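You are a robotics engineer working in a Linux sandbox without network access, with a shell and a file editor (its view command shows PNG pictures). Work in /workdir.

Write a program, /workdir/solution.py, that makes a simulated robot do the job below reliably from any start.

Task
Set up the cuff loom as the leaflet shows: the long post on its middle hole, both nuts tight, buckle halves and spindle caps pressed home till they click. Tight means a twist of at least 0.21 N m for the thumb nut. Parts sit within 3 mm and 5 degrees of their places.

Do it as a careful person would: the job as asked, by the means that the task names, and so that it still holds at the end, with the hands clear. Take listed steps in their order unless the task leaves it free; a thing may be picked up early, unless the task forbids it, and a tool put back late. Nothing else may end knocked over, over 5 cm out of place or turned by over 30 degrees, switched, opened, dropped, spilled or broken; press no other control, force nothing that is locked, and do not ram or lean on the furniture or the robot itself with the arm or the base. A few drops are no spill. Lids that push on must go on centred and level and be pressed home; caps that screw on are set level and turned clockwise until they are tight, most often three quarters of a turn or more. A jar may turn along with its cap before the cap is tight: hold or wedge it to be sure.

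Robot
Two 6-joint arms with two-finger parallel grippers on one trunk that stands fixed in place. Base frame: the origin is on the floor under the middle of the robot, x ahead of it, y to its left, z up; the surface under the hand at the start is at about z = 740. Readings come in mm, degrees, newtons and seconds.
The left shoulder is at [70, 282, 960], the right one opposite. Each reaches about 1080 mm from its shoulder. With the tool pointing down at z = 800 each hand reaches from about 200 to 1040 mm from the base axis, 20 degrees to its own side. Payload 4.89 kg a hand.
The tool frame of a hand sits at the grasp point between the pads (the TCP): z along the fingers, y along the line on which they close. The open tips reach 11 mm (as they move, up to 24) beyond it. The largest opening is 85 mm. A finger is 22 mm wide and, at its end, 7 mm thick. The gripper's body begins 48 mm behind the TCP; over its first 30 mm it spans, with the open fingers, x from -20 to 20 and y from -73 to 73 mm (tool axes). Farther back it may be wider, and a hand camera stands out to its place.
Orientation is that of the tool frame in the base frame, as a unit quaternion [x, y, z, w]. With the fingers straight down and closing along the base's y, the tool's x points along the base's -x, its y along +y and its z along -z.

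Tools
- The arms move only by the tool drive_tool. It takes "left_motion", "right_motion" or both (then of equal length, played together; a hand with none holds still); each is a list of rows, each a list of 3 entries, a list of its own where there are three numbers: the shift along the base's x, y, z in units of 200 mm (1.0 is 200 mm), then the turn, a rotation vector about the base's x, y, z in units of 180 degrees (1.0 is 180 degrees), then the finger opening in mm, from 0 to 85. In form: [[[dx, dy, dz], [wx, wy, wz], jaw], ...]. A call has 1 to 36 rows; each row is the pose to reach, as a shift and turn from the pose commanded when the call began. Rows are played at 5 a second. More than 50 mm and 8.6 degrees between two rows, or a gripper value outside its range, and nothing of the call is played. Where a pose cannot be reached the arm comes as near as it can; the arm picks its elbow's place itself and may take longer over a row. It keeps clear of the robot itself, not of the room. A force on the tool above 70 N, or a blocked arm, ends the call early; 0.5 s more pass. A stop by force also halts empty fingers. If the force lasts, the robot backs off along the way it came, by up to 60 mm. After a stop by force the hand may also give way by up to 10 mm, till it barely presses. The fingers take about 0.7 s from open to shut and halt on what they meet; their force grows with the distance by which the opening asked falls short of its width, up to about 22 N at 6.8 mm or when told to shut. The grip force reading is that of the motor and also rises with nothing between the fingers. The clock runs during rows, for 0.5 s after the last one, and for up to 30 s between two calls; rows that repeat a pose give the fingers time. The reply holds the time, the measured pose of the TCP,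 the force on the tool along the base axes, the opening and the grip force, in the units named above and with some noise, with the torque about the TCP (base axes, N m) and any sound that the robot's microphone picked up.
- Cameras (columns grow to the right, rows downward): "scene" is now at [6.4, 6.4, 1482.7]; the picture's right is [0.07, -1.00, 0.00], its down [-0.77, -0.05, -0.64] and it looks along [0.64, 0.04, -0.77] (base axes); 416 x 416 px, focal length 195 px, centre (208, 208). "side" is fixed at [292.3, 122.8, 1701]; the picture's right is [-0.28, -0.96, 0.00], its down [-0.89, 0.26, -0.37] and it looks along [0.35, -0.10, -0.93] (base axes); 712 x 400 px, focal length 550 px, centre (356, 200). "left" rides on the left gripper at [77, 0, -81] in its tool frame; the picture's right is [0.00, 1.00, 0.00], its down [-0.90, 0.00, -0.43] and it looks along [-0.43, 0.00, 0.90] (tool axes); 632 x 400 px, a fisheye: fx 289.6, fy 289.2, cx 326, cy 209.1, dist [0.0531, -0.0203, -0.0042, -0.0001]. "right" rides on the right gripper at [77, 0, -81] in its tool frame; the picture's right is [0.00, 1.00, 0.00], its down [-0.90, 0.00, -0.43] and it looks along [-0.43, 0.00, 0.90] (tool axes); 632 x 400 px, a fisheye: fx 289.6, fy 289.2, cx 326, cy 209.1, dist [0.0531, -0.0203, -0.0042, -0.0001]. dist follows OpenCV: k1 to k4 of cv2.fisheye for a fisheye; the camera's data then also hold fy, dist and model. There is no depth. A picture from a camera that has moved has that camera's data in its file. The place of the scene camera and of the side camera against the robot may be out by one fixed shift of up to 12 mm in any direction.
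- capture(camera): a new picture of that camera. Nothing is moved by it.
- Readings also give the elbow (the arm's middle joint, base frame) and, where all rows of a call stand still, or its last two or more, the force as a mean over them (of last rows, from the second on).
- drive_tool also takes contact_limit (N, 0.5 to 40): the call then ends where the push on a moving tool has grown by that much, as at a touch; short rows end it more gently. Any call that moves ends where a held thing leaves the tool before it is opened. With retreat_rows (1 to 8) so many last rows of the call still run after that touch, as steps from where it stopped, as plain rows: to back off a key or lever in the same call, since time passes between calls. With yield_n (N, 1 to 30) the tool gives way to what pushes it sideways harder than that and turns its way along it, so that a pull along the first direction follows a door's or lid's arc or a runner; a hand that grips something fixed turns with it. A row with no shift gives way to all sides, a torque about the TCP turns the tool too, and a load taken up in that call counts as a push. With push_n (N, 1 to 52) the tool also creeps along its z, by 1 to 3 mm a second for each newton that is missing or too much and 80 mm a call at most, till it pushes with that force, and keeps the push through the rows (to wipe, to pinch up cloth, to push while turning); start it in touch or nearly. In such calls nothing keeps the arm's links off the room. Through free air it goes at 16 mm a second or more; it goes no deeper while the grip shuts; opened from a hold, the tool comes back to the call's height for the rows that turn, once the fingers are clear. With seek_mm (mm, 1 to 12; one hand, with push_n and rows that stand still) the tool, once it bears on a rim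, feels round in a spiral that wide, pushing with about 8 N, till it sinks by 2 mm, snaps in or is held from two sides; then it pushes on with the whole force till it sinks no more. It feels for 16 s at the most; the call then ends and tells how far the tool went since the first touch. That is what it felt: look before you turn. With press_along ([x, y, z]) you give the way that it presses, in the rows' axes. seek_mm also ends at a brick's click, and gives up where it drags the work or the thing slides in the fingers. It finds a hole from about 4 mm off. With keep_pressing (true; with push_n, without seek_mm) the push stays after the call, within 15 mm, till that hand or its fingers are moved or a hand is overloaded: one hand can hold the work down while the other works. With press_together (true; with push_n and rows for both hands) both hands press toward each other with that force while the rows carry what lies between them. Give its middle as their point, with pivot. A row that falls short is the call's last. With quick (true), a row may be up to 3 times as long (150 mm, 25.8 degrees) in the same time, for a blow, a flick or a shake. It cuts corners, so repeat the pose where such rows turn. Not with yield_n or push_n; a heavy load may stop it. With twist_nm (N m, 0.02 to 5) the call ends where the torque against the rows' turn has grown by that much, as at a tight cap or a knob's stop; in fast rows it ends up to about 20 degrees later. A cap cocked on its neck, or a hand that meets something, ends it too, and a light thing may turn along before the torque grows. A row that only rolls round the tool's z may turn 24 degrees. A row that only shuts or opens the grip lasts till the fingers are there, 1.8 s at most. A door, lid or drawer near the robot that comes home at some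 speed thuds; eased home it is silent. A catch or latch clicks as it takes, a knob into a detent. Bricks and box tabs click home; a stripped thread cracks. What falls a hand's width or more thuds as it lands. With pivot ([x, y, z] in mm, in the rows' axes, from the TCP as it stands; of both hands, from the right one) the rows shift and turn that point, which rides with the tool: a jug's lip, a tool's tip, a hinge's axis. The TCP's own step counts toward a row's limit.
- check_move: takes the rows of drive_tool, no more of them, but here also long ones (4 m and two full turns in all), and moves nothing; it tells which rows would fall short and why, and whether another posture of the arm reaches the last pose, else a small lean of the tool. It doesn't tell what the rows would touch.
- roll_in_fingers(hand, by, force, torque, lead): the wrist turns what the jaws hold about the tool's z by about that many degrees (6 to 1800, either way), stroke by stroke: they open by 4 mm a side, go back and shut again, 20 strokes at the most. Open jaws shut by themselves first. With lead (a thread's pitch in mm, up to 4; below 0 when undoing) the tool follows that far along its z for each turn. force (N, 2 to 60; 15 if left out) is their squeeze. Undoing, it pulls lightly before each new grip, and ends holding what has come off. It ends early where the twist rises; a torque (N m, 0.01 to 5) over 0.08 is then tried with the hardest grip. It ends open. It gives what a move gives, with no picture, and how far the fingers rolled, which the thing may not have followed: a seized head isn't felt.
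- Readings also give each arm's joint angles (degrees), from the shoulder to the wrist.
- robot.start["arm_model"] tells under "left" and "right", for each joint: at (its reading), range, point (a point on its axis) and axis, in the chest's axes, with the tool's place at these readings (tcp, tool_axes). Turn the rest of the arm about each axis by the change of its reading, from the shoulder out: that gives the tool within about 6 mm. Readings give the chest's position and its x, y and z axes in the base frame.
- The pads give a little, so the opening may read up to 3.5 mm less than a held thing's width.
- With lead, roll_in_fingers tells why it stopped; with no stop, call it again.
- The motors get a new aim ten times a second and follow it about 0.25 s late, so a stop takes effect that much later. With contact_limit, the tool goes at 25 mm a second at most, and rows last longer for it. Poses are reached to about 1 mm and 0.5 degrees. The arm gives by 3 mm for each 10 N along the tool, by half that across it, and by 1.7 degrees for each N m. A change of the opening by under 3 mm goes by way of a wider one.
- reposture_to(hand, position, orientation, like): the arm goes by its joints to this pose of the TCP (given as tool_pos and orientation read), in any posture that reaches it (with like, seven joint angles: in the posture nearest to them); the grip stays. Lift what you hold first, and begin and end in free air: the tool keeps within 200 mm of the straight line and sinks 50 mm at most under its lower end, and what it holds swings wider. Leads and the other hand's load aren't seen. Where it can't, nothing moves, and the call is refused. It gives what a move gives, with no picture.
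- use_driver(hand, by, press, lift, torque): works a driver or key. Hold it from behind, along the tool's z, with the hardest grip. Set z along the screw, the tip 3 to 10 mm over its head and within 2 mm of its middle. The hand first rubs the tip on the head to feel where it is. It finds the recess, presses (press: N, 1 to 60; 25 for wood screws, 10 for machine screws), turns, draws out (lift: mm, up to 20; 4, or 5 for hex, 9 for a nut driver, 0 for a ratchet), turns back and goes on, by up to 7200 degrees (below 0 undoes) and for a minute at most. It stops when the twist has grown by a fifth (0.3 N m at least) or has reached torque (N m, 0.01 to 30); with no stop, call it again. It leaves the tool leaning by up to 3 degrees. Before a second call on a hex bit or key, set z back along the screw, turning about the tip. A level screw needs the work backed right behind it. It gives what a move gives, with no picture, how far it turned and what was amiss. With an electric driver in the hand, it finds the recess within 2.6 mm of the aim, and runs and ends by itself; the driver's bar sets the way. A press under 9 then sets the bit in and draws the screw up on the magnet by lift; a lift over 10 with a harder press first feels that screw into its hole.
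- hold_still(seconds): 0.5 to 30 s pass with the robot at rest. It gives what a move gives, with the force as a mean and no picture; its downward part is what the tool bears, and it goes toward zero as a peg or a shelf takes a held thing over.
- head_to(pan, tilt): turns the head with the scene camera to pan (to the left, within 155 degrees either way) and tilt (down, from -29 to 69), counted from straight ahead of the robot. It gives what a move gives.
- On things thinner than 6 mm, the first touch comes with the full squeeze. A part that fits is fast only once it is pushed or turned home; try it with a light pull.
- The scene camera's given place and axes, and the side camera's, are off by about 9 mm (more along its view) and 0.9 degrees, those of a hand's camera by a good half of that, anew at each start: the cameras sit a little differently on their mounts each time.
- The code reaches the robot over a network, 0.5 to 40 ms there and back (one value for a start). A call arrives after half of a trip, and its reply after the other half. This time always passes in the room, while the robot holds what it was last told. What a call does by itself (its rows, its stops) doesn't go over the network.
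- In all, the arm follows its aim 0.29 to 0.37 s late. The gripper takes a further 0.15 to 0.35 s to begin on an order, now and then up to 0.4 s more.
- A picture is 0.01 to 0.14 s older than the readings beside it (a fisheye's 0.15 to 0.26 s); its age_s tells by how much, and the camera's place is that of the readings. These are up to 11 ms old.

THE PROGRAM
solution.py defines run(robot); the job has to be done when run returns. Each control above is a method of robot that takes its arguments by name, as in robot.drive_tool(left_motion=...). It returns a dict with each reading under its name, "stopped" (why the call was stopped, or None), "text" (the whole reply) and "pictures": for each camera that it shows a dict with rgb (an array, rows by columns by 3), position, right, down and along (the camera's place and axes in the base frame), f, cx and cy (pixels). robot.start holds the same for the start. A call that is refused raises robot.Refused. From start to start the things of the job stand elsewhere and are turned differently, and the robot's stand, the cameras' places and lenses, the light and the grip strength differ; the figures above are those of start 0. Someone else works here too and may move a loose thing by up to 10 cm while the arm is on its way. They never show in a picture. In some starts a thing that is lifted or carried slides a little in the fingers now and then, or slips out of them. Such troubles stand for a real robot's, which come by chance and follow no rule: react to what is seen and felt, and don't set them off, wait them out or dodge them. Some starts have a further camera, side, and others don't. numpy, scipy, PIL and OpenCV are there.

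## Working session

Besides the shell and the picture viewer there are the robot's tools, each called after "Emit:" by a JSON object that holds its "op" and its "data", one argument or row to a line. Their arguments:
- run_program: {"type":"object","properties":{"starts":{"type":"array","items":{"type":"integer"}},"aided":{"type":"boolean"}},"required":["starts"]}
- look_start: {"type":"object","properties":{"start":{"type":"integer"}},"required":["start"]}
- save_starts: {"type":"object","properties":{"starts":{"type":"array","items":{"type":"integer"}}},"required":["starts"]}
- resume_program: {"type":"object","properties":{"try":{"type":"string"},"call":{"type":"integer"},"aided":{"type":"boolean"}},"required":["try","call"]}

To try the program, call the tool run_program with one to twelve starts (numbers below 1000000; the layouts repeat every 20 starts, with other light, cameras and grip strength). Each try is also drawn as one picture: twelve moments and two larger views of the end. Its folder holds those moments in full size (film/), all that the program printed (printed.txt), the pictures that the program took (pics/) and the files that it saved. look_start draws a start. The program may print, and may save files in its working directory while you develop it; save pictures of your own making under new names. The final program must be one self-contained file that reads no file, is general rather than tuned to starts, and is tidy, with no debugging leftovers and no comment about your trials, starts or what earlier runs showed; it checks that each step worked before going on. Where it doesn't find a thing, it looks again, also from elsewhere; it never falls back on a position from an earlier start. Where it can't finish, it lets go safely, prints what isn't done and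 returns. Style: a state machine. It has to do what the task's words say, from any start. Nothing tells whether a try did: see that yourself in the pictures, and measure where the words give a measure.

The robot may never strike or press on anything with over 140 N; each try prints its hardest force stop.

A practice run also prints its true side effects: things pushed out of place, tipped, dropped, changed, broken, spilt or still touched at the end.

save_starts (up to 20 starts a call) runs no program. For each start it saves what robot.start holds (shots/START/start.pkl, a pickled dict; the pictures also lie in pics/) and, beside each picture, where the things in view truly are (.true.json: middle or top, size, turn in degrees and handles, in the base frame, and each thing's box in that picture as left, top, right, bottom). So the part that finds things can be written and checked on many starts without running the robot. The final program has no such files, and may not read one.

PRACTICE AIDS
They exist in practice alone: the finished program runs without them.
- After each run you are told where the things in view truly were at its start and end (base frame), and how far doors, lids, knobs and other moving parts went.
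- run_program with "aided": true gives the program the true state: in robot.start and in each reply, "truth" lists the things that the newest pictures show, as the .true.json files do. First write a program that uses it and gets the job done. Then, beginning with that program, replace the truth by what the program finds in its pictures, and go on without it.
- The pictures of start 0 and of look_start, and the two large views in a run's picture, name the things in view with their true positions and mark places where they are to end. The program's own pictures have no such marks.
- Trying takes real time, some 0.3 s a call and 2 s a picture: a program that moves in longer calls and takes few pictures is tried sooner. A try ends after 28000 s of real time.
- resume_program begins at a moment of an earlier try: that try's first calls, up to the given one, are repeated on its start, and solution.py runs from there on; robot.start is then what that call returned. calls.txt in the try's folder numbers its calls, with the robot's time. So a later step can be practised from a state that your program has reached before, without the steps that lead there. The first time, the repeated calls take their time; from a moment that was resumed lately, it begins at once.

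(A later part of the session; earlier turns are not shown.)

```bash
cd /workdir && cat src/d_view3.py src/d_view4.py
```

```text
# ----------------------------------------------------------------------------- finding things

TABLE = 740.0
AREA = np.array([[200.0, -620.0], [1060.0, 620.0]])
ON_TABLE, ANYHOW = (10, 10, 0, 0, 0, 10), (5, 5, 5, 6, 6, 6)
LIGHT_AND_TINT = np.float32([[1 / 3, -2], [1 / 3, 0], [1 / 3, 2]])
RESTS = ((0, 0, 0), (0, 35, 0), (0, -35, 0), (0, 80, 0), (0, -140, 0), (0, 180, 0), (90, 0, 0), (-90, 0, 0))


def near(bodies, point, reach):
    return [(shape, pose) for shape, pose in bodies
            if distance(pose(shape.middle), point) < reach + shape.radius]


def showing(views, point, reach=600.0):
    """The views that have a point in their frame, not too far off, the nearest first."""
    views = sorted(views, key=lambda view: distance(point, view.camera.p))
    return [view for view in views if view.inside(view.project(point)) and distance(point, view.camera.p) < reach]


def likeness(views, kind, pose, others=()):
    """The share of overlap between a part and its colour's patches, over all views."""
    both, either = np.array([view.overlap(kind, pose, others)[:2] for view in views]).T
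    if not either.any():
        return 0.0
    return float(np.average(both / np.maximum(either, 1), weights=np.sqrt(either)))


def patches(views, kind, others):
    """Where unknown things of a part's colour and about its size may lie, as (spot, view)."""
    found = []
    for view in views:
        mask = cv2.morphologyEx(view.mask(kind.material).astype(np.uint8), cv2.MORPH_CLOSE, np.ones((3, 3)))
        _, _, stats, middles = cv2.connectedComponentsWithStats(mask)
        spots = view.on_level(middles, TABLE + 10)
        depth = np.linalg.norm(spots - view.camera.p, axis=1)
        width = np.sqrt(stats[:, 4]) * depth / view.focal[0]
        keep = ((stats[:, 4] > 25) & (width > 0.35 * kind.size) & (width < 1.9 * kind.size)
                & (spots[:, :2] > AREA[0]).all(1) & (spots[:, :2] < AREA[1]).all(1)
                & (view.first_met(others, view.rays(middles))[1] != MATERIALS.index(kind.material)))
        found += [(-depth[i], spots[i], view) for i in np.flatnonzero(keep)]
    return [(spot, view) for _, spot, view in best_first(found)]


def centred(views, kind, pose, others=(), level=True):
    """Shifts a part onto its colour's patches, on its level or freely."""
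    for _ in range(2):
        middle = pose(kind.shape.middle)
        stiffness, pull = np.diag([1e-3, 1e-3, 1e6 if level else 0.02]), np.zeros(3)
        for view in views:
            ray = view.rays(view.project(middle) + view.overlap(kind, pose, others)[2])
            across = np.eye(3) - np.outer(ray, ray)
            stiffness, pull = stiffness + across, pull + across @ (view.camera.p - middle)
        pose = pose.shifted(np.linalg.solve(stiffness, pull))
    return pose


def settle(views, kind, pose, others=(), spread=ON_TABLE, reaches=(4, 2, 2), frame=None):
    """Fits a part that lies about at a pose. Gives its merit (0 to 1) and its pose."""
    frame, others = frame or Pose(p=pose(kind.shape.middle)), near(others, pose.p, 150)
    pose, share = fit(views, kind.shape, pose, spread, reaches, frame, others)
    if kind.material == "metal":
        return share, pose
    return 0.7 * likeness(views, kind, pose, others) + 0.3 * share, pose


def guesses(views, kind, point, rests, others, level):
    """The ways in which a part may lie with its middle near a point, as (likeness, pose)."""
    found = []
    for rest in rests:
        for yaw in range(0, 360, 360 if kind.is_round and rest[1] % 180 == rest[0] else 15):
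            attitude = turn(yaw * UP) @ turn(rest)
            pose = centred(views, kind, Pose(attitude, point - attitude @ kind.shape.middle), others, level)
            found.append((likeness(views, kind, pose, others), pose))
    return best_first(found)


def standing(views, kinds, others=(), calibrated=True):
    """Where the views may show parts of one colour upright on the table, as (merit, thing).

    Once the cameras are calibrated, all views that have the place in frame must agree on its pose.
    """
    found = []
    for spot, view in patches(views, kinds[0], others):
        claims = [merit for merit, thing in found if distance(thing.middle, spot) < thing.kind.size]
        if max(claims, default=0) > 0.8 or len(claims) > 8 * len(kinds):
            continue
        around, seeing = near(others, spot, 150), showing(views, spot)[:6] or [view]
        for kind in kinds:
            point = view.on_level(view.project(spot), TABLE + kind.shape.middle[2])
            for alike, pose in guesses([view], kind, point, RESTS[:1], around, level=True)[:3]:
                if alike < 0.45:
                    break
                merit, pose = settle([view], kind, pose, around)
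                if not calibrated:
                    merit = (merit + np.mean([likeness([other], kind, centred([other], kind, pose)) or 0.5
                                              for other in seeing])) / 2
                elif merit > 0.45 and len(seeing) > 1:
                    merit, pose = settle(seeing, kind, centred(seeing, kind, pose, around), around)
                found.append((merit, Thing(kind, pose)))
    return ranked(found)


def in_space(views, kind, spot, view, others):
    """The point on a view's ray to a spot at which most views show a part's colour, if they do."""
    ray = unit(spot - view.camera.p)
    far = min(view.first_met(others, ray[None])[0][0], (TABLE - view.camera.p[2]) / ray[2])
    points = view.camera.p + (far - np.arange(8, 90, 3))[:, None] * ray
    shares = []
    for other in views:
        blur = kind.size / 6 * other.focal[0] / distance(spot, other.camera.p)
        colour, clear = (other.sample(cv2.GaussianBlur(other.mask(name).astype(np.float32), (0, 0), blur),
                                      other.project(points[None]))[0] for name in (kind.material, "clear"))
        shares.append(colour + 0.4 * (1 - clear))
    score = np.mean(shares, axis=0) - (points[:, 2] - TABLE) / 1000
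    return points[score.argmax()] if score.max() > 0.35 else None


def climb(views, kind, alike, pose, others):
    """Turns a part step by step so that it covers its colour's patches better."""
    for angle in (16, 16, 8, 8, 4, 4):
        for axis in np.vstack([np.eye(3), -np.eye(3)]):
            trial = centred(views, kind, pose.turned(angle * axis, pose(kind.shape.middle)), others, level=False)
            alike, pose = best_first([(alike, pose), (likeness(views, kind, trial, others), trial)])[0]
    return pose


def tumbled(views, kind, others):
    """Where the views may show a part in any attitude and on top of anything, as (merit, thing)."""
    found, tried = [], []
    for spot, view in patches(views, kind, others):
        seeing = showing(views, spot)[:3]
        point = in_space(seeing, kind, spot, view, others) if len(seeing) > 1 else None
        if point is None or any(distance(point, other) < 0.6 * kind.size for other in tried):
            continue
        tried.append(point)
        around, starts = near(others, point, 100), []
        for alike, pose in guesses(seeing, kind, point, RESTS, around, level=False):
            pose = kind.plainest(pose)
            if alike > 0.4 and len(starts) < 5 and all(distance(pose.R, other.R) > 0.8 for other in starts):
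                starts.append(pose)
                merit, pose = settle(seeing, kind, climb(seeing, kind, alike, pose, around), around, ANYHOW)
                found.append((merit, Thing(kind, kind.plainest(pose))))
    return found


def ranked(found):
    """The best of each group of candidates that claim the same place, best first."""
    best = []
    for merit, thing in best_first(found):
        if all(distance(thing.middle, other.middle) > 0.4 * (thing.kind.size + other.kind.size)
               for _, other in best):
            best.append((merit, thing))
    return best


def edge_map(views, low, high, z, step, faint=20.0):
    """The directions of the edges that the views show on a level, as doubled-angle vectors."""
    x, y = np.meshgrid(*(np.arange(low[k], high[k], step / 2) for k in (0, 1)))
    grid = np.stack([x, y, np.full_like(x, z)], -1)
    total, count = np.zeros(x.shape, np.complex64), np.zeros(x.shape, np.float32)
    for view in views:
        pixels = view.project(grid)
        image = cv2.GaussianBlur(view.sample(view.colour, pixels), (0, 0), 0.8) @ LIGHT_AND_TINT
        slope = (cv2.Sobel(image, -1, 1, 0) + 1j * cv2.Sobel(image, -1, 0, 1)) / 8
        seen = cv2.erode(view.sample(view.mask("clear").astype(np.float32), pixels), np.ones((5, 5)))
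        seen *= (350 / np.linalg.norm(grid - view.camera.p, axis=2)) ** 3
        total += seen * (slope ** 2).sum(2) / ((np.abs(slope) ** 2).sum(2) + faint)
        count += seen
    total /= count + 0.2
    return cv2.GaussianBlur(np.dstack([total.real, total.imag]), (0, 0), 2.0)[::2, ::2].copy()


def match_outline(edges, low, step, points, tangents, yaws):
    """Slides an outline over an edge map. Gives its best place for each yaw, best first."""
    half, best = int(np.linalg.norm(points[:, :2], axis=1).max() / step) + 2, []
    edges = cv2.copyMakeBorder(edges, half, half, half, half, cv2.BORDER_CONSTANT)
    for yaw in yaws:
        frame = Pose.flat(0, 0, 0, yaw)
        cells = np.round(frame(points)[:, :2] / step).astype(int) + half
        along = frame(tangents)
        across = -(along[:, 0] + 1j * along[:, 1]) ** 2
        outline = np.zeros((2 * half + 1, 2 * half + 1, 2), np.float32)
        outline[cells[:, 1], cells[:, 0]] = np.c_[across.real, across.imag]
        _, score, _, cell = cv2.minMaxLoc(cv2.matchTemplate(edges, outline, cv2.TM_CCORR))
        best.append((score / np.linalg.norm(outline, axis=2).sum(),
                     Pose.flat(*(low + step * np.array(cell)), TABLE, yaw)))
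    return best_first(best)


def bed_in(views, others, step=3.0):
    """The bed's pose and the share of its edges that the views bear out."""
    bed = BED.shape
    top = (np.abs(bed.points[:, 2] - BED_TOP) < 5) & (bed.faces[:, :, 2].max(1) > 0.9) & ~bed.is_hole
    top &= np.hypot(np.abs(bed.points[:, 0] + 10) - 175, bed.points[:, 1]) > 6
    edges = edge_map(views, *AREA, TABLE + BED_TOP, step)
    pose = match_outline(edges, AREA[0], step, bed.points[top], bed.tangents[top], range(0, 360, 2))[0][1]
    fits = [fit(views, bed, pose @ Pose.flat(0, 0, 0, flip), ON_TABLE, (5, 3, 2), others=others)
            for flip in (0, 180)]
    return max(fits, key=lambda entry: entry[1])


def calibrate(views, things):
    """Finds how the cameras sit on the hands, from things that stood still for all the views."""
    unknowns = {thing: Unknown(thing.pose, (20, 20, 0, 0, 0, 0 if thing.kind.is_round else 20))
                for thing in things}
    pairs, sightings = [], []
    for thing in things:
        for view in showing(views, thing.middle, 520):
            merit, pose = settle([view], thing.kind, centred([view], thing.kind, thing.pose))
            if merit > 0.7:
                pairs.append((view, thing))
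                sightings.append((Edges(view, thing.kind.shape, pose, 2), unknowns[thing]))
    everything = [*unknowns.values(), *{id(view.mount): view.mount for view in views}.values()]
    for reach in (12, 3, 2, 2) if pairs else ():
        if reach == 2:
            sightings = [(Edges(view, *thing.body, reach, [t.body for t in things if t is not thing]),
                          unknowns[thing]) for view, thing in pairs]
        solve(sightings, everything, reach)
        for thing in things:
            thing.pose = unknowns[thing].pose
# ----------------------------------------------------------------------------- heights

CLEAR, BLOCKED = 840.0, 60.0


class Relief:
    """How high things stand over each spot of the table, once for each margin round them."""

    CELL, MARGINS, COSTS = 1.5, (0, 1, 3, 5, 8), (BLOCKED, 12, 5, 2, 0.7, 0)
    GRID = np.dstack(np.broadcast_arrays(*np.meshgrid(*(np.arange(*ends, 1.5) for ends in AREA.T)), TABLE))

    def __init__(self, bodies, ground=0.0):
        heights = (self.GRID[..., 2] + ground).astype(np.float32)
        solids = [pose(solid[3]) for shape, pose in bodies for solid in shape.solids]
        for corners in sorted(solids, key=lambda corners: corners[:, 2].max()):
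            cv2.fillConvexPoly(heights, cv2.convexHull(self.cells(corners)), float(corners[:, 2].max()))
        discs = [cv2.getStructuringElement(cv2.MORPH_ELLIPSE, (2 * margin + 1,) * 2) for margin in self.MARGINS]
        self.heights = np.dstack([cv2.dilate(heights, disc) for disc in discs])

    def cells(self, points):
        cells = np.round((points[..., :2] - AREA[0]) / self.CELL)
        return np.clip(cells, 0, np.subtract(self.GRID.shape[1::-1], 1)).astype(np.int32)

    def under(self, points):
        cells = self.cells(points)
        return self.heights[cells[..., 1], cells[..., 0]]

    def gaps(self, points):
        """For each margin, by how much the points stay above everything."""
        return (points[..., 2:] - self.under(points)).min(-2)

    def cost(self, points):
        gaps = self.gaps(points)
        return self.COSTS[(gaps > 0.7).sum()] + max(0.0, -gaps[0])


# ----------------------------------------------------------------------------- a dropped spindle

class SpindleFinder:
    """Finds a spindle, which has no colour of its own, by its outline in views of one spot."""

    REACH, MARGIN = 120, 80
    # One side of the outline: point (along the axis, across the line of sight, toward the eye),
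    # tangent and weight. Edges that run on beyond the ends count against it.
    SIDE = np.array([(x, 4, 0, 1, 0, 0, 1) for x in (-34, -28, -13, -5, 3, 11, 19, 27, 34)]
                    + [(x, 1.5, 0, 0, 1, 0, 1.5) for x in (-37.5, 37.5)]
                    + [(x, 4, 0, 1, 0, 0, -1) for x in (-44, 44)]
                    + [(-21.5 + 2 * np.sign(z), 9 * y, 9 * z, 0, -z, y, 1.5)
                       for y, z, _ in np.roll(circle(0, 0, 0, 1, 12), 2, 0)[:5].round(2)])
    OUTLINE = np.vstack([SIDE, SIDE * (1, -1, 1, 1, -1, 1, 1)])

    def __init__(self, views, spot, others):
        self.views, self.spot, self.others = views, spot, others
        self.low, self.relief = spot[:2] - self.REACH - self.MARGIN, Relief(others)
        self.maps, self.random = [self.new_edges(view) for view in views], np.random.default_rng(0)

    def new_edges(self, view):
        """The edges of grey things in a view, as cast on the table, without those of known things."""
        size = 2 * (self.REACH + self.MARGIN)
        edges = edge_map([view], self.low, self.low + size, TABLE, 1.0, faint=3.0)[:size, :size].copy()
        for shape, pose in near(self.others, self.spot, size / 2):
            for point in view.on_level(view.project(pose(Edges(view, shape, pose, 1).points)), TABLE):
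                cv2.circle(edges, np.round(point[:2] - self.low).astype(int).tolist(), 3, (0, 0), -1)
        grid = np.dstack(np.broadcast_arrays(*np.meshgrid(*(self.low[:, None] + np.arange(size))), TABLE))
        colour = view.sample(view.colour, view.project(grid))
        grey = (np.ptp(colour, axis=2) < 0.22 * colour.max(2)) & (colour.max(2) > 65)
        return edges @ (1, 1j) * cv2.dilate(grey.astype(np.uint8), np.ones((5, 5)))

    def best(self, middles, axes):
        """The one of these spindles whose outline the views bear out best, as (evidence, middle, axis)."""
        evidence = np.zeros(len(middles))
        for view, edges in zip(self.views, self.maps):
            eye = view.camera.p
            side = unit(np.cross(axes, middles - eye))
            frames = np.stack([axes, side, np.cross(axes, side)], 1)
            rays, tangents = (middles - eye)[:, None] + self.OUTLINE[:, :3] @ frames, self.OUTLINE[:, 3:6] @ frames
            slopes = rays[..., :2] / rays[..., 2:]
            x, y = np.clip(eye[:2] + slopes * (TABLE - eye[2]) - self.low + 0.5, 0, len(edges) - 1).astype(int).T
            along = (tangents[..., :2] - slopes * tangents[..., 2:]) @ (1, -1j)
            met = -(edges[y, x].T * along ** 2 / (np.abs(along) ** 2 + 1e-3)).real.reshape(len(middles), 2, -1)
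            evidence += (0.7 * met.min(1) + 0.3 * met.mean(1)) @ self.SIDE[:, 6] / self.SIDE[:, 6].clip(0).sum()
        i = evidence.argmax()
        return evidence[i] / len(self.views), middles[i], axes[i]

    def resting(self, cell, upright):
        """The best of many spindles that lie or stand at random on whatever is in a cell."""
        count = 300 if upright else 1200
        axes = unit(self.random.normal(size=(count, 3)) * (1, 1, 0.2) + 1000 * upright * UP)
        middles = self.spot + np.c_[cell + self.random.uniform(-10, 10, (count, 2)), np.zeros(count)]
        underside = middles[:, None] + np.linspace(-36, 36, 6)[:, None] * axes[:, None]
        underside[..., 2] -= (1.5,) if upright else (4, 9, 4, 4, 4, 4)
        return self.best(middles - self.relief.gaps(underside)[:, :1] * UP, axes)

    def refined(self, middle, axis):
        """Tries ever smaller changes, and between them slides and reversals along the axis."""
        for size in (0.5, 0, 1, 0, 1, 0.5, 0, 0.5, 0.25, 0.25):
            shifts, slides, turns = self.random.normal(size=(3, 300, 3)) * np.sign(np.arange(300))[:, None]
            middles = middle + size * shifts * (1, 1, 4) + (4 * size or 20) * slides[:, :1] * axis
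            axes = unit(axis + size * turns * (0.05, 0.05, 0.15)) * (1 if size else np.copysign(1, turns[:, :1] + 1e-9))
            evidence, middle, axis = self.best(middles, axes)
        return evidence, Thing(SPINDLE, Pose(aligned(axis), middle - SPINDLE.shape.middle[2] * axis))

    def candidates(self):
        """Spindles that rest on something, as (merit, thing)."""
        cells = product(range(-self.REACH, self.REACH + 1, 20), repeat=2)
        starts = best_first(self.resting(cell, upright) for cell, upright in product(cells, (0, 1)))
        found = []
        for evidence, thing in ranked(self.refined(*start[1:]) for start in starts[:30])[:10]:
            share, thing.pose = settle(self.views, SPINDLE, thing.pose, self.others, (3, 3, 3, 4, 4, 4), (3, 2, 2))
            if self.relief.gaps(thing.pose(SPINDLE.shape.points))[0] > -6:
                found.append((1.2 * evidence + 0.6 * share, Thing(SPINDLE, SPINDLE.plainest(thing.pose))))
        return found
```

```bash
cd /workdir && cat src/e_arm.py src/f_bench.py src/g_jobs.py src/h_work.py
```

```text
# ----------------------------------------------------------------------------- arms

ARM_LENGTH, WRIST_ASIDE, WRIST_LENGTH, HAND_LENGTH = 807.0, 133.0, 100.0, 242.0
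WRIST_RANGE, MOST_LEAN, GIVE = 163.0, 62.0, 0.15


class Fault(Exception):
    """Something didn't go as it should; the message says what."""


class Arm:
    """One arm with its camera: its last readings, the pose it was last told (aim), ways to move."""

    def __init__(self, robot, side):
        self.robot, self.side = robot, side
        self.sign = 1.0 if side == "left" else -1.0
        self.shoulder = np.array([70.0, 282.0 * self.sign, 960.0])
        self.base = np.array([60.0, 420.0 * self.sign, 960.0])
        self.mount = Unknown(MOUNT, MOUNT_SPREAD, MOUNT)
        self.read(robot.start)
        self.jaw, self.held_width = min(self.width, 85.0), None

    def read(self, reply, path=()):
        """Takes in the reply to a move along a path of poses.

        The aim is where the path ended or was cut short, unless the unloaded tool is far from it.
        """
        self.text, self.stopped, self.width = reply["text"], reply.get("stopped"), reply[f"{self.side}_width"]
        self.pose = Pose(Rotation.from_quat(reply[f"{self.side}_orientation"]).as_matrix(),
                         reply[f"{self.side}_tool_pos"])
        force, along = np.array(reply[f"{self.side}_force"]), self.pose.R[:, 2]
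        self.aim = self.pose.shifted(-GIVE * (force + along * (force @ along)))
        if path and "row's line" in self.text:
            i = max(1, np.argmin([distance(pose.p, self.aim.p) for pose in path]))
            way = unit(path[i].p - path[i - 1].p)
            told = path[i].shifted(way * ((self.aim.p - path[i].p) @ way))
        elif path and not self.stopped:
            told = path[-1]
        else:
            return
        shift, twist = self.aim.p - told.p, turn_vector(self.aim.R @ told.R.T)
        if np.linalg.norm(shift) < 3.5 and np.linalg.norm(twist) < 2:
            self.aim = Pose(turn(0.15 * twist) @ told.R, told.p + 0.15 * shift)

    def view(self, reply=None):
        reply = reply or self.robot.capture(camera=self.side)
        return View(reply["pictures"][self.side], self.pose, self.width, self.mount)

    def drive(self, steps, **options):
        """Plays (pose, opening) steps in as many calls as they need. Tells if one was stopped."""
        for first in range(0, len(steps), 36):
            part, start = steps[first:first + 36], self.aim
            rows = [[((pose.p - start.p) / 200).tolist(), (turn_vector(pose.R @ start.R.T) / 180).tolist(),
                     float(jaw)] for pose, jaw in part]
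            reply = self.robot.drive_tool(**{f"{self.side}_motion": rows}, **options)
            self.read(reply, [] if "push_n" in options else [start] + [pose for pose, _ in part])
            self.jaw = part[-1][1]
            if self.held_width and (self.width < self.held_width - 5 or "left the tool" in self.text):
                self.held_width = None
                raise Fault("the part slipped out of the fingers")
            if "out of reach" in self.text:
                raise Fault(f"the {self.side} hand can't reach that far")
            if self.stopped:
                if not options:
                    raise Fault(f"the {self.side} hand was stopped: {self.stopped}")
                return True
        return False

    def wrist(self, pose):
        """About how far the last joint stands from its middle at this pose."""
        return wrap(facing(pose) - 180 - heading(pose.p - HAND_LENGTH * pose.R[:, 2] - self.shoulder))

    def stretch(self, pose):
        """How far upper arm and forearm are stretched at a pose, as a share of their length."""
        wrist = pose.p - HAND_LENGTH * pose.R[:, 2] - self.base
        sine, cosine = unit([pose.R[:, 2] @ unit(wrist * (1, 1, 0)), -pose.R[2, 2]])
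        out = np.sqrt(max(wrist[:2] @ wrist[:2] - WRIST_ASIDE ** 2, 0))
        return np.hypot(out - WRIST_LENGTH * cosine, wrist[2] - WRIST_LENGTH * sine) / ARM_LENGTH

    def strain(self, pose, swing=0.0):
        """How awkward it is to work at a pose and to rise from it; infinite if it can't be done."""
        lean, stretches = 180 - pose.tilt, [self.stretch(pose.shifted(z * UP)) for z in (0, 100)]
        wrist = (abs(self.wrist(pose)) + swing + lean / 2) / WRIST_RANGE
        if max(*stretches, 0.24 / min(stretches), wrist, lean / MOST_LEAN) > 1 or pose.p[0] < 250:
            return np.inf
        return 3 * max(stretches) ** 6 + wrist ** 4 + max(0.0, -self.sign * pose.p[1] - 100) / 100

    def within_reach(self, pose):
        """A pose drawn toward the arm's base as far as need be."""
        while self.stretch(pose) > 1:
            pose = pose.shifted(5 * unit((self.base - pose.p) * (1, 1, 0)))
        return pose

    def line(self, start, end, jaw, step=40.0, twist=8.0):
        """Steps along a straight line, turning the way that keeps the wrist within its range."""
        shift, spin = end.p - start.p, wrap(facing(end) - facing(start))
        spin += 360 * round((self.wrist(end) - self.wrist(start) + wrap(
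            heading(end.p - self.shoulder) - heading(start.p - self.shoulder)) - spin) / 360)
        lean = turn_vector(start.R.T @ turn(-spin * UP) @ end.R)
        angle = abs(spin) + np.linalg.norm(lean)
        count = int(max(1, np.ceil(np.linalg.norm(shift) / step), np.ceil(angle / twist)))
        return [(Pose(turn(spin * t * UP) @ start.R @ turn(lean * t), start.p + shift * t), jaw)
                for t in np.arange(1, count + 1) / count]

    def move(self, *targets, jaw=None, step=40.0, twist=8.0, rest=1, **options):
        """Goes through poses, each with the step given or as (pose, its own step)."""
        jaw, steps, at = self.jaw if jaw is None else jaw, [], self.aim
        for target in targets:
            pose, length = target if isinstance(target, tuple) else (target, step)
            steps += self.line(at, pose, jaw, length, twist)
            at = pose
        return self.drive(steps + steps[-1:] * rest, **options)

    def travel(self, goal, jaw=None):
        """Goes to a pose at the higher of both ends' levels, crossing and turning near the robot."""
        def corner(pose, x):
            point = np.array([x, pose.p[1], level])
            swing = heading(point - self.shoulder) - heading(pose.p - self.shoulder)
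            return self.within_reach(Pose(turn(swing * UP) @ pose.R, point))
        start = self.aim
        level = max(start.p[2], goal.p[2]) + 25 * distance(start.R[2], goal.R[2])
        x = min(start.p[0], goal.p[0])
        self.move(corner(start, start.p[0]), corner(start, x), corner(goal, x), corner(goal, goal.p[0]), goal,
                  jaw=jaw, step=30 if self.held_width else 40, rest=2)

    def rise(self, height):
        self.move(self.within_reach(self.aim.at_height(max(height, self.aim.p[2]))), step=20)

    def grip(self, jaw):
        self.held_width = None
        self.drive([(self.aim, jaw)])

    def park(self):
        goal = pointing_down((430, 540 * self.sign, 1000), 180)
        if distance(self.aim.p, goal.p) > 20:
            self.travel(goal)
# ----------------------------------------------------------------------------- the table

GROUPS = ((SHORT_POST, LONG_POST), (ORANGE,), (GREEN,), (TONGUE, SOCKET), (NUT, NUT), (CAP, CAP))


class Bench:
    """What is known of the things on the table, and ways to look at them."""

    def __init__(self, arms):
        self.arms, self.bed, self.block, self.clutter, self.first = arms, None, None, None, None
        self.loose, self.mounted = [], []

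    def bodies(self, *without):
        things = (*self.loose, *self.mounted, self.block, self.bed)
        return [thing.body for thing in things if thing and thing not in without]

    def use(self, arm):
        """Makes room for an arm."""
        for other in self.arms:
            if other is not arm:
                other.park()

    def overview(self, x=600.0):
        """Pictures of the whole table from high up."""
        views = []
        for arm in self.arms:
            self.use(arm)
            for y in (150, 440):
                arm.travel(arm.within_reach(pointing_down((x, y * arm.sign, 1030), 90 * arm.sign)), jaw=85)
                views.append(arm.view())
        return views

    def circle(self, arm, point, stations):
        """Pictures of a point from stations round it, each (yaw, height, distance back)."""
        self.use(arm)
        views = []
        for yaw, z, back in stations:
            pose = pointing_down((*point[:2], z), yaw)
            arm.travel(arm.within_reach(pose.shifted(-back * pose.R[:, 0])), jaw=85)
            views.append(arm.view())
        return views

    def look_round(self, spot):
        """Pictures of a spot from high enough to touch nothing that may stand there."""
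        arm = cheapest((distance(arm.base[:2], spot[:2]) + 0.3 * distance(arm.aim.p, spot), arm)
                       for arm in self.arms)[1]
        point = np.clip(spot[:2], (340, -560), (780, 560))
        return self.circle(arm, point, ((120, 925, 10), (180, 925, 20), (240, 925, 10)))

    def pick_out(self, views, groups, least, calibrated=True):
        """The best candidates for the parts of each group."""
        things = []
        for group in groups:
            wanted, others = list(group), [thing.body for thing in things]
            for merit, thing in standing(views, list(dict.fromkeys(group)), others, calibrated):
                if merit > least and thing.kind in wanted:
                    wanted.remove(thing.kind)
                    things.append(thing)
        return things

    def survey(self, views):
        """Calibrates both cameras on parts seen from far and near, and finds the bed and the parts."""
        self.loose, self.bed, self.block = [], None, None
        views = views + self.overview()
        anchors, close = self.pick_out(views, GROUPS[:4], 0.62, calibrated=False), []
        if not anchors:
            raise Fault("none of the parts is in sight")
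        for arm in self.arms[::-1]:
            anchor = cheapest((distance(thing.middle[:2], (520, 200 * arm.sign)) - 6 * thing.kind.shape.middle[2],
                               thing) for thing in anchors)[1]
            close += [(view, anchor) for view in
                      self.circle(arm, anchor.middle, ((180, 930, 60), (105, 860, 15), (255, 860, 15)))]
        views = views + [view for view, _ in close]
        calibrate(views, anchors)
        if any(likeness([view], anchor.kind, anchor.pose) < 0.7 for view, anchor in close):
            raise Fault("the close pictures don't show the parts where the overview did")
        self.loose = self.pick_out(views, GROUPS, 0.68)
        calibrate(views, self.loose)
        if not self.find_bed(views):
            raise Fault("the bed isn't in sight")
        self.find_block(views)
        self.find_clutter(views)
        self.first = views, self.bodies()

    def move_bed(self, pose):
        for thing in self.mounted:
            thing.pose = pose @ self.bed.pose.inv() @ thing.pose
        self.bed = self.bed or Thing(BED, pose)
        self.bed.pose = pose

    def find_bed(self, views, others=()):
        """Looks for the bed all over the table. Tells whether it was found."""
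        pose, share = bed_in(views, [*self.bodies(self.bed, *self.mounted), *others])
        if share > 0.55:
            self.move_bed(pose)
        return share > 0.55

    def check_bed(self, views, others=()):
        """Measures the bed again where it was. Tells whether it's still there."""
        pose, share = fit(views, *self.bed.body, (1.5, 1.5, 0, 0, 0, 0.4), (5, 3, 2),
                          others=[*self.bodies(self.bed), *others])
        if share > 0.5:
            self.move_bed(pose)
        return share > 0.5

    def find_block(self, views):
        """The block is the wooden thing near the bed in which two spindles stand."""
        best, others = 0.9, self.bodies()
        for merit, block in standing(views, [BLOCK], others):
            seeing = showing(views, block.middle) or views
            fits = [settle(seeing, SPINDLE, block.pose @ place, others, (1, 1, 0, 0, 0, 0), (3, 2))
                    for place in IN_BLOCK]
            merit += np.mean([share for share, _ in fits]) - distance(block.middle, self.bed.middle) / 1000
            if merit > best:
                best, self.block, spindles = merit, block, [Thing(SPINDLE, pose) for _, pose in fits]
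        if self.block:
            self.loose += spindles
        return bool(self.block)

    def find_clutter(self, views):
        """Notes where no picture shows the bare table, though no known thing is there."""
        bare = np.max([view.sample(view.mask("table").astype(np.uint8), view.project(Relief.GRID))
                       for view in views], axis=0)
        unknown = Relief(self.bodies()).heights[..., -1] <= TABLE
        self.clutter = Relief([], 40.0 * (unknown & (cv2.medianBlur(bare, 9) == 0)))

    def candidates(self, views, kind, spot, hints, was_seen):
        """Where views of a spot, or of the whole table, may show a missing part, as (merit, thing).

        It may be at one of the hinted poses. Elsewhere it must rest on something, and a part that
        was seen in the survey can't be a thing that has lain there since then.
        """
        others, found = self.bodies(), []
        for hint in hints:
            merit, pose = settle(showing(views, hint.p)[:3] or views, kind, hint, others, (1, 1, 3, 1, 1, 1))
            found.append((merit, Thing(kind, pose)))
        if kind is SPINDLE:
            new = SpindleFinder(views, spot, others).candidates() if spot is not None else []
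        else:
            new = standing(views, [kind], others)
            new += tumbled(views, kind, others) if all(merit < 0.85 for merit, _ in found + new) else []
        relief, (first_views, first_bodies) = Relief(others), self.first
        for merit, thing in new:
            afloat, sunk = relief.gaps(thing.pose(kind.shape.points))[2], TABLE - thing.corners[:, 2].min()
            merit -= np.clip((afloat - 2) / 30, 0, 0.3) + np.clip((sunk - 2) / 30, 0, 0.3)
            seeing = showing(first_views, thing.middle)[:3]
            if was_seen and seeing and kind is not SPINDLE:
                merit -= max(0.0, likeness(seeing, kind, thing.pose, near(first_bodies, thing.middle, 60)) - 0.2)
            found.append((merit - 0.06 * (self.clutter.under(thing.middle)[0] > TABLE), thing))
        return ranked(found)
# ----------------------------------------------------------------------------- the leaflet

TOUCH, SWING, PITCH, SNUG, TIGHT = 4.0, 45.0, 1.25, 0.12, 0.32
DETOUR, MOST_TRIES, MOST_FAULTS = 20.0, 24, 14


class Job:
    """One part to mount, at `place` on the part of the job `base`, or on the bed.

    It goes there along `way` (its own axes), with its point `tip` entering `entry` before, and is
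    pushed home with `force`.
    """

    def __init__(self, name, kind, place, entry, force, base=None, tip=(0, 0, 0), way=(0, 0, -1), clicks=False):
        self.name, self.kind, self.place, self.base = name, kind, place, base
        self.entry, self.force, self.tip, self.clicks = entry, force, tip, clicks
        self.axes = np.array([way, (0, 1, 0), np.cross(way, (0, 1, 0))], float)
        self.slack = 4.5 if kind.is_round and not clicks else 2.0
        self.thing = None


def leaflet():
    """The jobs in the leaflet's order."""
    posts = [Job(kind.name, kind, Pose.flat(x, 0, BED_TOP, yaw) @ Pose(p=(hole, 0, 0)), 24, 10, tip=(-hole, 0, 0))
             for kind, x, yaw, hole in zip((SHORT_POST, LONG_POST), STUDS.values(), (0, 180), (44, 64.3))]
    nuts = [Job(f"nut of the {name} post", NUT, Pose.flat(x, 0, STUD_TOP - 9), 9, 6) for name, x in STUDS.items()]
    buckles = [Job(kind.name, kind, Pose.flat(x, 0, BUCKLE_BASE, 180), 25, 16, post, (tip, 0, BUCKLE / 2), (1, 0, 0),
                   clicks=True)
               for kind, x, tip, post in zip((TONGUE, SOCKET), (22.7, 10.3), (24, 0), posts)]
    spindles = [Job(f"spindle of the {name} bobbin", SPINDLE, Pose.flat(x, y, 4), 14, 7)
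                for name, (x, y) in TAB_HOLES.items()]
    bobbins = [Job(kind.name, kind, Pose.flat(0, 0, 18), 57, 8, spindle)
               for kind, spindle in zip((ORANGE, GREEN), spindles)]
    caps = [Job(f"cap of the {name} bobbin", CAP, Pose.flat(0, 0, 65), 10, 12, spindle, clicks=True)
            for name, spindle in zip(TAB_HOLES, spindles)]
    return posts + nuts + buckles + spindles + bobbins + caps


def likeliest(misses):
    """Where, across its way, a part is most likely to enter after it didn't at these offsets."""
    offsets = np.array(list(product(np.arange(-4, 4.1, 0.25), repeat=2)))
    odds = -2 * np.log1p((offsets ** 2).sum(1))
    for miss in misses:
        odds -= 3 * np.exp(-2 * ((offsets - miss) ** 2).sum(1))
    return offsets[odds.argmax()]
# ----------------------------------------------------------------------------- planning

class Planner:
    """Chooses how to take a part, how to bring it to its place, and where to set it down."""

    def __init__(self, bench):
        self.bench, self.failed = bench, []

    def home(self, job):
        """Where a job's part is to go."""
        return (job.base.thing if job.base else self.bench.bed).pose @ job.place

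    def cost(self, arm, tool, hold, relief, swing=0.0):
        """How bad a tool pose is: for the arm, for things nearby, and for tall things far out."""
        strain = arm.strain(tool, swing)
        if np.isinf(strain):
            return strain
        hand = tool(hand_points(hold.width, hold.opening))
        outward = (1 + tool.R[0, 0] + 10 * max(0.0, -tool.R[0, 2])) * np.interp(tool.p[0], (550, 750), (0.2, 2))
        failed = sum(distance(tool.p, other.p) < 10 and distance(tool.R, other.R) < 0.6 for other in self.failed)
        return strain + relief.cost(hand) + min(self.bench.clutter.cost(hand), 16) / 2 + outward + 15 * failed

    def placing(self, job, arm, hold, in_hand, part):
        """The best tool pose that brings a part held so to its place, as (cost, pose)."""
        relief = Relief(self.bench.bodies(part, job.base and job.base.thing))
        turns, swing = (job.kind.turns[::18], SWING) if job.kind is NUT else (job.kind.turns, 0.0)
        tools = [self.home(job) @ spin @ in_hand.inv() for spin in turns]
        return cheapest((self.cost(arm, tool, hold, relief, swing), tool) for tool in tools)

    def taking(self, job, part, arms):
        """The best way to take a part, as (cost, arm, tool pose, hold)."""
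        kind, relief, plans = part.kind, Relief(self.bench.bodies(part)), []
        for arm, hold in product(arms, kind.holds):
            onward = min(self.placing(job, arm, hold, hold.grasp.inv(), part)[0], DETOUR) + hold.penalty
            for spin in kind.turns:
                tool = part.pose @ spin @ hold.grasp
                plans.append((self.cost(arm, tool, hold, relief) + onward, arm, tool, hold))
        if cheapest(plans)[0] > DETOUR + 10:
            own = Relief([part.body])
            for spin, hold in kind.odd_holds(part.pose):
                tool = part.pose @ spin @ hold.grasp
                onward = DETOUR + hold.penalty + own.cost(tool(hand_points(hold.width, hold.opening, False)))
                plans += [(self.cost(arm, tool, hold, relief) + onward, arm, tool, hold) for arm in arms]
        return cheapest(plans)

    def setting_down(self, job, arm, hold, in_hand, part):
        """The tool pose that stands a held part most upright on a free spot that both arms reach."""
        relief, corners = Relief(self.bench.bodies(part)), part.kind.shape.corners
        hand, table, leans = hand_points(hold.width, hold.opening), Relief([]), []
        for lean in range(-45, 61, 3):
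            tool = pointing_down((0, 0, 0), 0) @ Pose(turn([0, lean, 0]))
            tool = tool.at_height(TABLE - (tool @ in_hand)(corners)[:, 2].min())
            leans.append((part.kind.plainest(tool @ in_hand).tilt + abs(lean) / 10 + 5 * table.cost(tool(hand)), tool))
        tool = cheapest(leans)[1]
        tool = tool.shifted(-(tool @ in_hand)(part.kind.shape.middle) * (1, 1, 0))
        taken = np.maximum(relief.heights[..., 0], self.bench.clutter.heights[..., 0]) > TABLE
        room = cv2.distanceTransform((~taken).astype(np.uint8), cv2.DIST_L2, 3) * Relief.CELL - part.kind.shape.radius
        spots = np.array(list(product(range(340, 720, 20), range(-300, 301, 20), (0,))), float)
        x, y = relief.cells(spots).T
        costs = 400 / np.clip(room[y, x], 0.1, 70) + (spots[:, 1] / 120) ** 2
        options = []
        for i, yaw in product(np.argsort(costs)[:25], range(0, 360, 20)):
            pose = Pose.flat(*spots[i], yaw) @ tool
            astray = 0.0 if part.kind.is_round else abs(wrap((pose @ in_hand).yaw - self.home(job).yaw)) / 90
            options.append((costs[i] + astray + self.cost(arm, pose, hold, relief), pose))
        return cheapest(options)[1]
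```

```bash
cd /workdir && cat dev_tail.py rec.py t7.py t18.py epi.py lg.sh ed.py; ls runs
```

```text
# ---- development harness (not part of the final program)
import pickle as _pk, time as _tm, traceback as _tb
np.set_printoptions(suppress=True, precision=2, linewidth=220)
_LOG = open('log.txt', 'w'); _REC = []; _NOW = {'t': 0, 'truth': None, 'n': 0, 'pic': 0}
_NAME = {'red buckle tongue': 'buckle tongue', 'red buckle socket': 'buckle socket', 'bobbin spindle': 'spindle'}
_STD = ('time_s', 'left_', 'right_', 'chest', 'head pan', 'left joints', 'right joints')
def _log(*a):
    _LOG.write(' '.join(str(x) for x in a) + '\n'); _LOG.flush()
_print = print
def print(*a):
    _log('PRINT', *a)
    if not str(a[0]).endswith(': done') and 'mm short' not in str(a[0]): _print('t%.0f' % _NOW['t'], *a)
class _Proxy:
    def __init__(s, r):
        s._r = r; s.start = r.start; s.Refused = r.Refused
        _REC.append(('start', {}, {k: v for k, v in r.start.items()}))
    def __getattr__(s, name):
        f = getattr(s._r, name)
        def call(**kw):
            o = f(**kw); _NOW['n'] += 1
            _REC.append((name, kw, {k: v for k, v in o.items() if k != 'pictures' or name == 'capture'}))
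            if o.get('truth') is not None and name == 'capture':
                t = o['truth']; _NOW['truth'] = t['things'] if isinstance(t, dict) else t
            if name == 'capture':
                _NOW['pic'] += 1; _log('   #%d capture pic %d' % (_NOW['n'], _NOW['pic'])); return o
            _NOW['t'] = o.get('time_s', _NOW['t'])
            h = kw.get('hand') or ('left' if 'left_motion' in kw else 'right' if 'right_motion' in kw else _W[0].arm.side)
            if h + '_tool_pos' in o:
                P = Pose(Rotation.from_quat(o[h + '_orientation']).as_matrix(), o[h + '_tool_pos'])
                _NOW['P'] = P
                _log('   #%d %s%s t%.0f' % (_NOW['n'], h[0], '' if name == 'drive_tool' else ' ' + name, _NOW['t']), P.p, 'yaw %.1f tilt %.1f' % (P.yaw, 180 - P.tilt), 'F', np.round(o[h + '_force'], 1), 'Tz', o[h + '_ft_torque'][2], 'w', o[h + '_width'], 'j6', o[h + '_joint angles'][-1],
                     {k: v for k, v in kw.items() if 'motion' not in k} or '', *['| ' + l[:150] for l in o['text'].split('\n') if not l.startswith(_STD)])
            return o
        return call
_W = []
def _pose(P): return '%s yaw %.1f tilt %.1f' % (P.p, P.yaw, P.tilt)
def _truth(kind, mid):
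    c = [t for t in _NOW['truth'] or [] if _NAME.get(t['name'], t['name']) == kind.name]
    if not c: return ''
    t = min(c, key=lambda t: np.linalg.norm(mid - t['centre']))
    return 'truth-est %s tilt %s' % (t['centre'] - mid, t['tilt'])
def _wrap_state(name):
    f = getattr(Worker, name)
    def g(self, *a):
        _log('STATE', name, self.job.name if self.job else '', 't%.0f' % _NOW['t']); r = f(self, *a)
        if name == 'survey':
            _log('     mounts', [a.mount.values for a in self.arms], 'bed', _pose(self.bench.bed.pose))
            for t in self.bench.loose: _log('     ', t.kind.name, _pose(t.pose))
        return r
    g.__name__ = name; setattr(Worker, name, g)
for _n in 'survey choose locate search pick carry aim approach feel press withdraw fasten release check recover finish set_down'.split():
    if hasattr(Worker, _n): _wrap_state(_n)
_settle, _fit = settle, fit
import sys as _sys
def settle(views, kind, pose, *a, **k):
    m, p = _settle(views, kind, pose, *a, **k); who = _sys._getframe(1).f_code.co_name
    if who not in ('standing', 'tumbled', 'calibrate', 'find_block', '<listcomp>', '<genexpr>', 'measure_held') or (who == 'measure_held' and len(a) < 3):
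        _log('     settle', who, kind.name, 'merit %.2f' % m, _pose(p), 'moved', p(kind.shape.middle) - pose(kind.shape.middle), _truth(kind, p(kind.shape.middle)))
    return m, p
def fit(views, shape, pose, *a, **k):
    p, s = _fit(views, shape, pose, *a, **k)
    if shape is BED.shape: _log('     bed share %.2f' % s, _pose(p), 'moved', p.p - pose.p)
    return p, s
def _show(r): return ['%s %.2f %s t%.0f;' % (t.kind.name, m, np.round(t.middle), t.pose.tilt) for m, t in r[:4]]
_standing = standing
def standing(*a, **k):
    r = _standing(*a, **k); _log('     standing', *_show(r)); return r
_cands = Bench.candidates
def _c(self, *a):
    r = _cands(self, *a); _log('     candidates', *_show(r), _truth(a[1], r[0][1].middle) if r else ''); return r
Bench.candidates = _c
_mh = Worker.measure_held
def _m(self, view):
    b = self.in_hand; m = _mh(self, view); d = self.in_hand @ b.inv()
    _log('     held merit %.2f' % m, 'change', self.in_hand(self.job.kind.shape.middle) - b(self.job.kind.shape.middle), turn_vector(d.R), _truth(self.job.kind, self.part.middle)); return m
Worker.measure_held = _m
_tk = Planner.taking
def _t(self, job, part, arms):
    r = _tk(self, job, part, arms); _log('     taking cost %.1f' % r[0], r[1].side, _pose(r[2]), 'w', r[3].width, r[3].opening, 'pen %.1f' % r[3].penalty); return r
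Planner.taking = _t
_rd = Arm.read
def _r(self, reply, path=()):
    _rd(self, reply, path)
    if path and _W:
        w = _W[0]
        _log('        land', self.pose.p - self.aim.p, *(['gap', w.gap()] if w.in_hand and w.job and w.job not in _DONE and self is w.arm and np.linalg.norm(w.gap()) < 70 else []))
Arm.read = _r
_DONE = []
if 'drop' in _MODE:
    import random as _rnd
    _dropped = set(); _carry, _finish, _check = Worker.carry, Worker.finish, Worker.check
    def carry(self):
        if self.job.name in _dropped or (_ONLY and not any(n in self.job.name for n in _ONLY)): return _carry(self)
        _dropped.add(self.job.name); arm = self.arm
        rnd = _rnd.Random(int(_NOW['t'] * 100))
        tool = self.planner.placing(self.job, arm, self.hold, self.in_hand, self.part)[1]
        t = rnd.choice([0.0, rnd.random(), rnd.random(), rnd.uniform(0.7, 1)])
        p = arm.aim.p + t * (self.carrying(tool).p - arm.aim.p); way = unit((tool.p - arm.aim.p) * (1, 1, 0))
        goal = Pose(arm.aim.R @ turn([0, rnd.choice([0, 0, 10, 20, -15]), 0]), p - 10 * way)
        if np.isinf(arm.strain(goal)): goal = arm.aim
        arm.move(goal, step=30); arm.held_width = None
        arm.move(goal.shifted(way * rnd.choice([0, 40, 60])), jaw=self.hold.opening, step=20, rest=3)
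        arm.pose = goal.shifted(20 * way)
        raise Fault('FORCED DROP')
    def finish(self):
        if self.job and not self.job.thing:
            print('GIVING UP', self.job.name); j = self.job
            self.jobs = [x for x in self.jobs if x is not j and x.base is not j]; self.faults = 0; self.part = None
            return self.choose
        return _finish(self)
    def check(self):
        if self.job.kind is NUT: self.part.pose = self.planner.home(self.job)
        return _check(self)
    Worker.carry, Worker.finish, Worker.check = carry, finish, check
    Worker.fasten = lambda self: self.release
    MOST_FAULTS = 6
_run = run
def run(robot):
    t0 = _tm.time(); p = _Proxy(robot)
    try:
        _W.append(Worker(p)); _W[0].run()
    except Exception:
        _print(_tb.format_exc()); _log(_tb.format_exc())
    if _NOW['truth']: _log('END', [(t['name'], t['centre'], t['tilt']) for t in _NOW['truth']])
    _print('real %.0f s, sim %.0f s, calls %d, pics %d' % (_tm.time() - t0, _NOW['t'], _NOW['n'], _NOW['pic']))
    _pk.dump(_REC, open('rec.pkl', 'wb'))
from core import *
import pickle,glob
np.set_printoptions(suppress=True,precision=2,linewidth=220)
def load(run): return pickle.load(open(glob.glob(f'/workdir/runs/{run}*/rec.pkl')[0],'rb'))
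def pose(o,h): return Pose(Rotation.from_quat(o[h+'_orientation']).as_matrix(),o[h+'_tool_pos'])
def views(R,mounts=None):
    mounts=mounts or {h:Unknown(MOUNT,MOUNT_SPREAD,MOUNT) for h in('left','right')}
    V={};last=R[0][2]
    for h in('left','right'): V[h]=View(last['pictures'][h],pose(last,h),last[h+'_width'],mounts[h])
    k=0
    for n,(name,kw,o) in enumerate(R):
        if name=='capture':
            h=kw['camera'];k+=1;V[k]=View(o['pictures'][h],pose(last,h),last[h+'_width'],mounts[h]);V[k].side=h
            t=o.get('truth');V[k].truth=t['things'] if isinstance(t,dict) else t
        elif 'left_tool_pos' in o: last=o
    return V,mounts
def logged_mounts(run):
    import re
    l=[l for l in open(glob.glob(f'/workdir/runs/{run}*/log.txt')[0]) if 'mounts' in l][-1]
    a=[np.array([float(x) for x in m.split(',')]) for m in re.findall(r'array\(\[(.*?)\]\)',l)]
    M={}
    for h,v in zip(('left','right'),a): M[h]=Unknown(MOUNT,MOUNT_SPREAD,MOUNT);M[h].move(v)
    return M
from viewshots import sheet
def draw(v,bodies=(),crop=None,sc=1,reach=2,text=''):
    im=cv2.resize(v.rgb,None,fx=sc,fy=sc,interpolation=cv2.INTER_CUBIC) if sc!=1 else v.rgb.copy()
    for s,p in bodies:
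        e=Edges(v,s,p,reach,[b for b in bodies if b[1] is not p])
        for q,w in zip(v.project(p(e.points)),e.weight): cv2.circle(im,tuple(int(round(x)) for x in (q+0.5)*sc-0.5),1 if sc>1 else 0,(0,255,0) if w>0 else (255,0,255),-1)
    if crop is not None:
        c=v.project(np.array(crop[0],float));r=crop[1];x0=int(np.clip(c[0]-r,0,632-2*r));y0=int(np.clip(c[1]-r,0,400-2*r))
        im=im[int(y0*sc):int((y0+2*r)*sc),int(x0*sc):int((x0+2*r)*sc)]
    im=np.ascontiguousarray(im[::-1,::-1]);cv2.putText(im,str(text),(4,16),0,0.55,(255,255,0),1)
    return im
from rec import *
import sys,time,core
class FR:
    Refused=KeyError
    def __init__(s,R): s.start=R[0][2]
def offline(run,verbose=True):
    R=load(run);w=Worker(FR(R));M={a.side:a.mount for a in w.arms};V,_=views(R,M)
    b=w.bench;it=iter([[V[5],V[6],V[7]],[V[8],V[9],V[10]]])
    b.overview=lambda *a:[V[k] for k in(1,2,3,4)];b.circle=lambda *a:next(it)
    t0=time.time();b.survey([V['left'],V['right']])
    if verbose: print('survey %.1fs'%(time.time()-t0),[a.mount.values for a in w.arms],[t.kind.name[:8] for t in b.loose])
    return w,V,R
if __name__=='__main__':
    ims=[]
    for run in sys.argv[1:]:
        try: w,V,R=offline(run)
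        except Fault as e: print(run,e);continue
        b=w.bench
        h=Relief(b.bodies()).heights[...,0]-TABLE;c=b.clutter.heights[...,0]-TABLE
        im=np.dstack([c*4,np.clip(h*3+60*(h>0),0,255),h*0]).astype(np.uint8);ims.append(np.ascontiguousarray(im.transpose(1,0,2)[::-1,::-1]))
        for job in w.jobs:
            t0=time.time();parts=[t for t in b.loose if t.kind is job.kind]
            c,arm,tool,hold,part=min([(*w.planner.taking(job,p,w.arms),p) for p in parts],key=lambda x:x[0])
            pc,pt=w.planner.placing(job,arm,hold,hold.grasp.inv(),part)
            print('  ',job.name,'%.1f'%c,arm.side,tool.p,'%.0f'%tool.yaw,'place %.1f %.0f'%(pc,pt.yaw),'%.1fs'%(time.time()-t0))
            b.loose.remove(part);part.pose=w.planner.home(job);job.thing=part;b.mounted.append(part)
    cv2.imwrite('tmp/a.png',np.hstack(ims)[...,::-1])
from epi import *
import sys
runs=[r for r in sys.argv[1].split(',')];only=sys.argv[2].split(',') if len(sys.argv)>2 and sys.argv[2] else None
for run in runs:
    for e in episodes(run,only,len(sys.argv)<4):
        t0=time.time();b=e['bench'];vs=e['views'];kind=e['job'].kind
        spot=vs[1].tool.p*(1,1,0)+(-20,0,850) if len(vs)==3 else None
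        r=b.candidates(vs,kind,spot,[e['w'].planner.home(e['job'])],True)
        def f(m,t):
            tr=min(e['truth'],key=lambda x:distance(x['centre'],t.middle)) if e['truth'] else None
            d=distance(tr['centre'],t.middle) if tr else 999
            return '%.2f '%m+('d%.0f t%.0f/%d'%(d,t.pose.tilt,tr['tilt']) if d<40 else str(np.round(t.middle)))
        print(run[-2:],e['pics'][1],kind.name,'%.0fs'%(time.time()-t0),' | '.join(f(*x) for x in r[:3] if x[0]>0.3),flush=True)
"""Search episodes of recorded runs: bench state, views, truth."""
from t7 import *
import re,os
KINDS={k.name:k for k in (SHORT_POST,LONG_POST,TONGUE,SOCKET,NUT,SPINDLE,ORANGE,GREEN,CAP,BLOCK,BED)}
TN={'buckle tongue':'red buckle tongue','buckle socket':'red buckle socket','spindle':'bobbin spindle'}
def nums(s): return [float(x) for x in re.findall(r'-?\d+\.?\d*',s)]
def episodes(run,only=None,first_only=False):
    R=load(run);V,M=views(R,logged_mounts(run));L=open(glob.glob(f'runs/{run}*/log.txt')[0]).read().split('\n')
    w=Worker(FR(R));b=w.bench;pics=[];job=None;taken=None;n=0;state=None
    for i,l in enumerate(L):
        if l.startswith('STATE'):
            state=l.split()[1];pics=[];name=' '.join(l.split()[2:-1]);job=next((j for j in w.jobs if j.name==name),None)
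            if state=='recover' or state=='set_down': n=0
        elif 'capture pic' in l: pics.append(int(l.split()[-1]))
        elif 'mounts' in l:
            x=nums(l.split('bed')[1]);b.bed=Thing(BED,Pose.flat(*x[:4]));b.loose=[]
            for m in L[i+1:i+14]:
                g=re.match(r'\s+([a-z ]+) \[(.*)',m)
                if g and g[1] in KINDS: b.loose.append(Thing(KINDS[g[1]],Pose.flat(*nums(g[2])[:4])))
            sv=[V[k] for k in pics];sp=[t for t in b.loose if t.kind is SPINDLE]
            b.block=Thing(BLOCK,Pose.flat(*(sp[0].pose.p+sp[1].pose.p)[:2]/2,TABLE,heading(sp[0].pose.p-sp[1].pose.p)))
            b.find_clutter(sv);b.first=(sv,b.bodies())
        elif 'taking cost' in l and state=='pick':
            p=np.array(nums(l.split('[')[1])[:3]);c=[t for t in b.loose if t.kind is job.kind and distance(t.middle[:2],p[:2])<45]
            if c: b.loose.remove(c[0])
        elif 'bed share' in l:
            x=nums(l)
            if x[0]>0.55: b.move_bed(Pose.flat(*x[1:5]))
        elif l.startswith('PRINT') and l.endswith(': done'):
            job.thing=Thing(job.kind,w.planner.home(job));b.mounted.append(job.thing)
        elif l.strip().startswith('candidates'):
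            n+=1
            if only and not any(o in job.name for o in only) or first_only and n>1: continue
            vs=[V[k] for k in pics];known=[t for t in b.loose+b.mounted if t.kind is job.kind]
            tr=[t for v in vs for t in v.truth or [] if t['name']==TN.get(job.kind.name,job.kind.name) and all(distance(t['centre'],k.middle)>9 for k in known)]
            tr=list({tuple(t['centre']):t for t in tr}.values())
            yield dict(run=run,w=w,bench=b,job=job,views=vs,pics=pics,truth=tr,n=n,line=l)
RUNS=['019_start%d'%s for s in range(48,54)]
#!/bin/bash
# usage: lg.sh run from-pattern n  : compact log
awk -v p="$2" '$0~p{f=1} f' /workdir/runs/$1*/log.txt | sed -e 's/the force on the tool changed by as much as was asked.*/TOUCH/' -e 's/the torque grew.*/TWIST/' -e "s/'contact_limit'/cl/" -e 's/  */ /g' | awk '/^ land/{printf " %s",$0;next}{printf "\n%s",$0}' | cut -c1-${4:-230} | head -${3:-60}
def sub(p,old,new,end=None):
    p=p if '/' in p or p.endswith('.py') else f'/workdir/src/{p}.py'
    s=open(p).read()
    assert old in s,(p,old)
    if end is not None:
        i=s.index(old);j=s.index(end,i);s=s[:i]+new+s[j:]
    else: s=s.replace(old,new,1)
    open(p,'w').write(s)
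002_start17
003_start0
004_start0
005_start0
006_start0
007_start0
008_start0
009_start0
010_start0
011_start0
012_start0
013_start0
014_start0
015_start0
016_start21
016_start22
016_start23
016_start26
016_start29
016_start37
017_start40
017_start41
017_start42
017_start43
018_start44
018_start45
018_start46
018_start47
019_start48
019_start49
019_start50
019_start51
019_start52
019_start53
```

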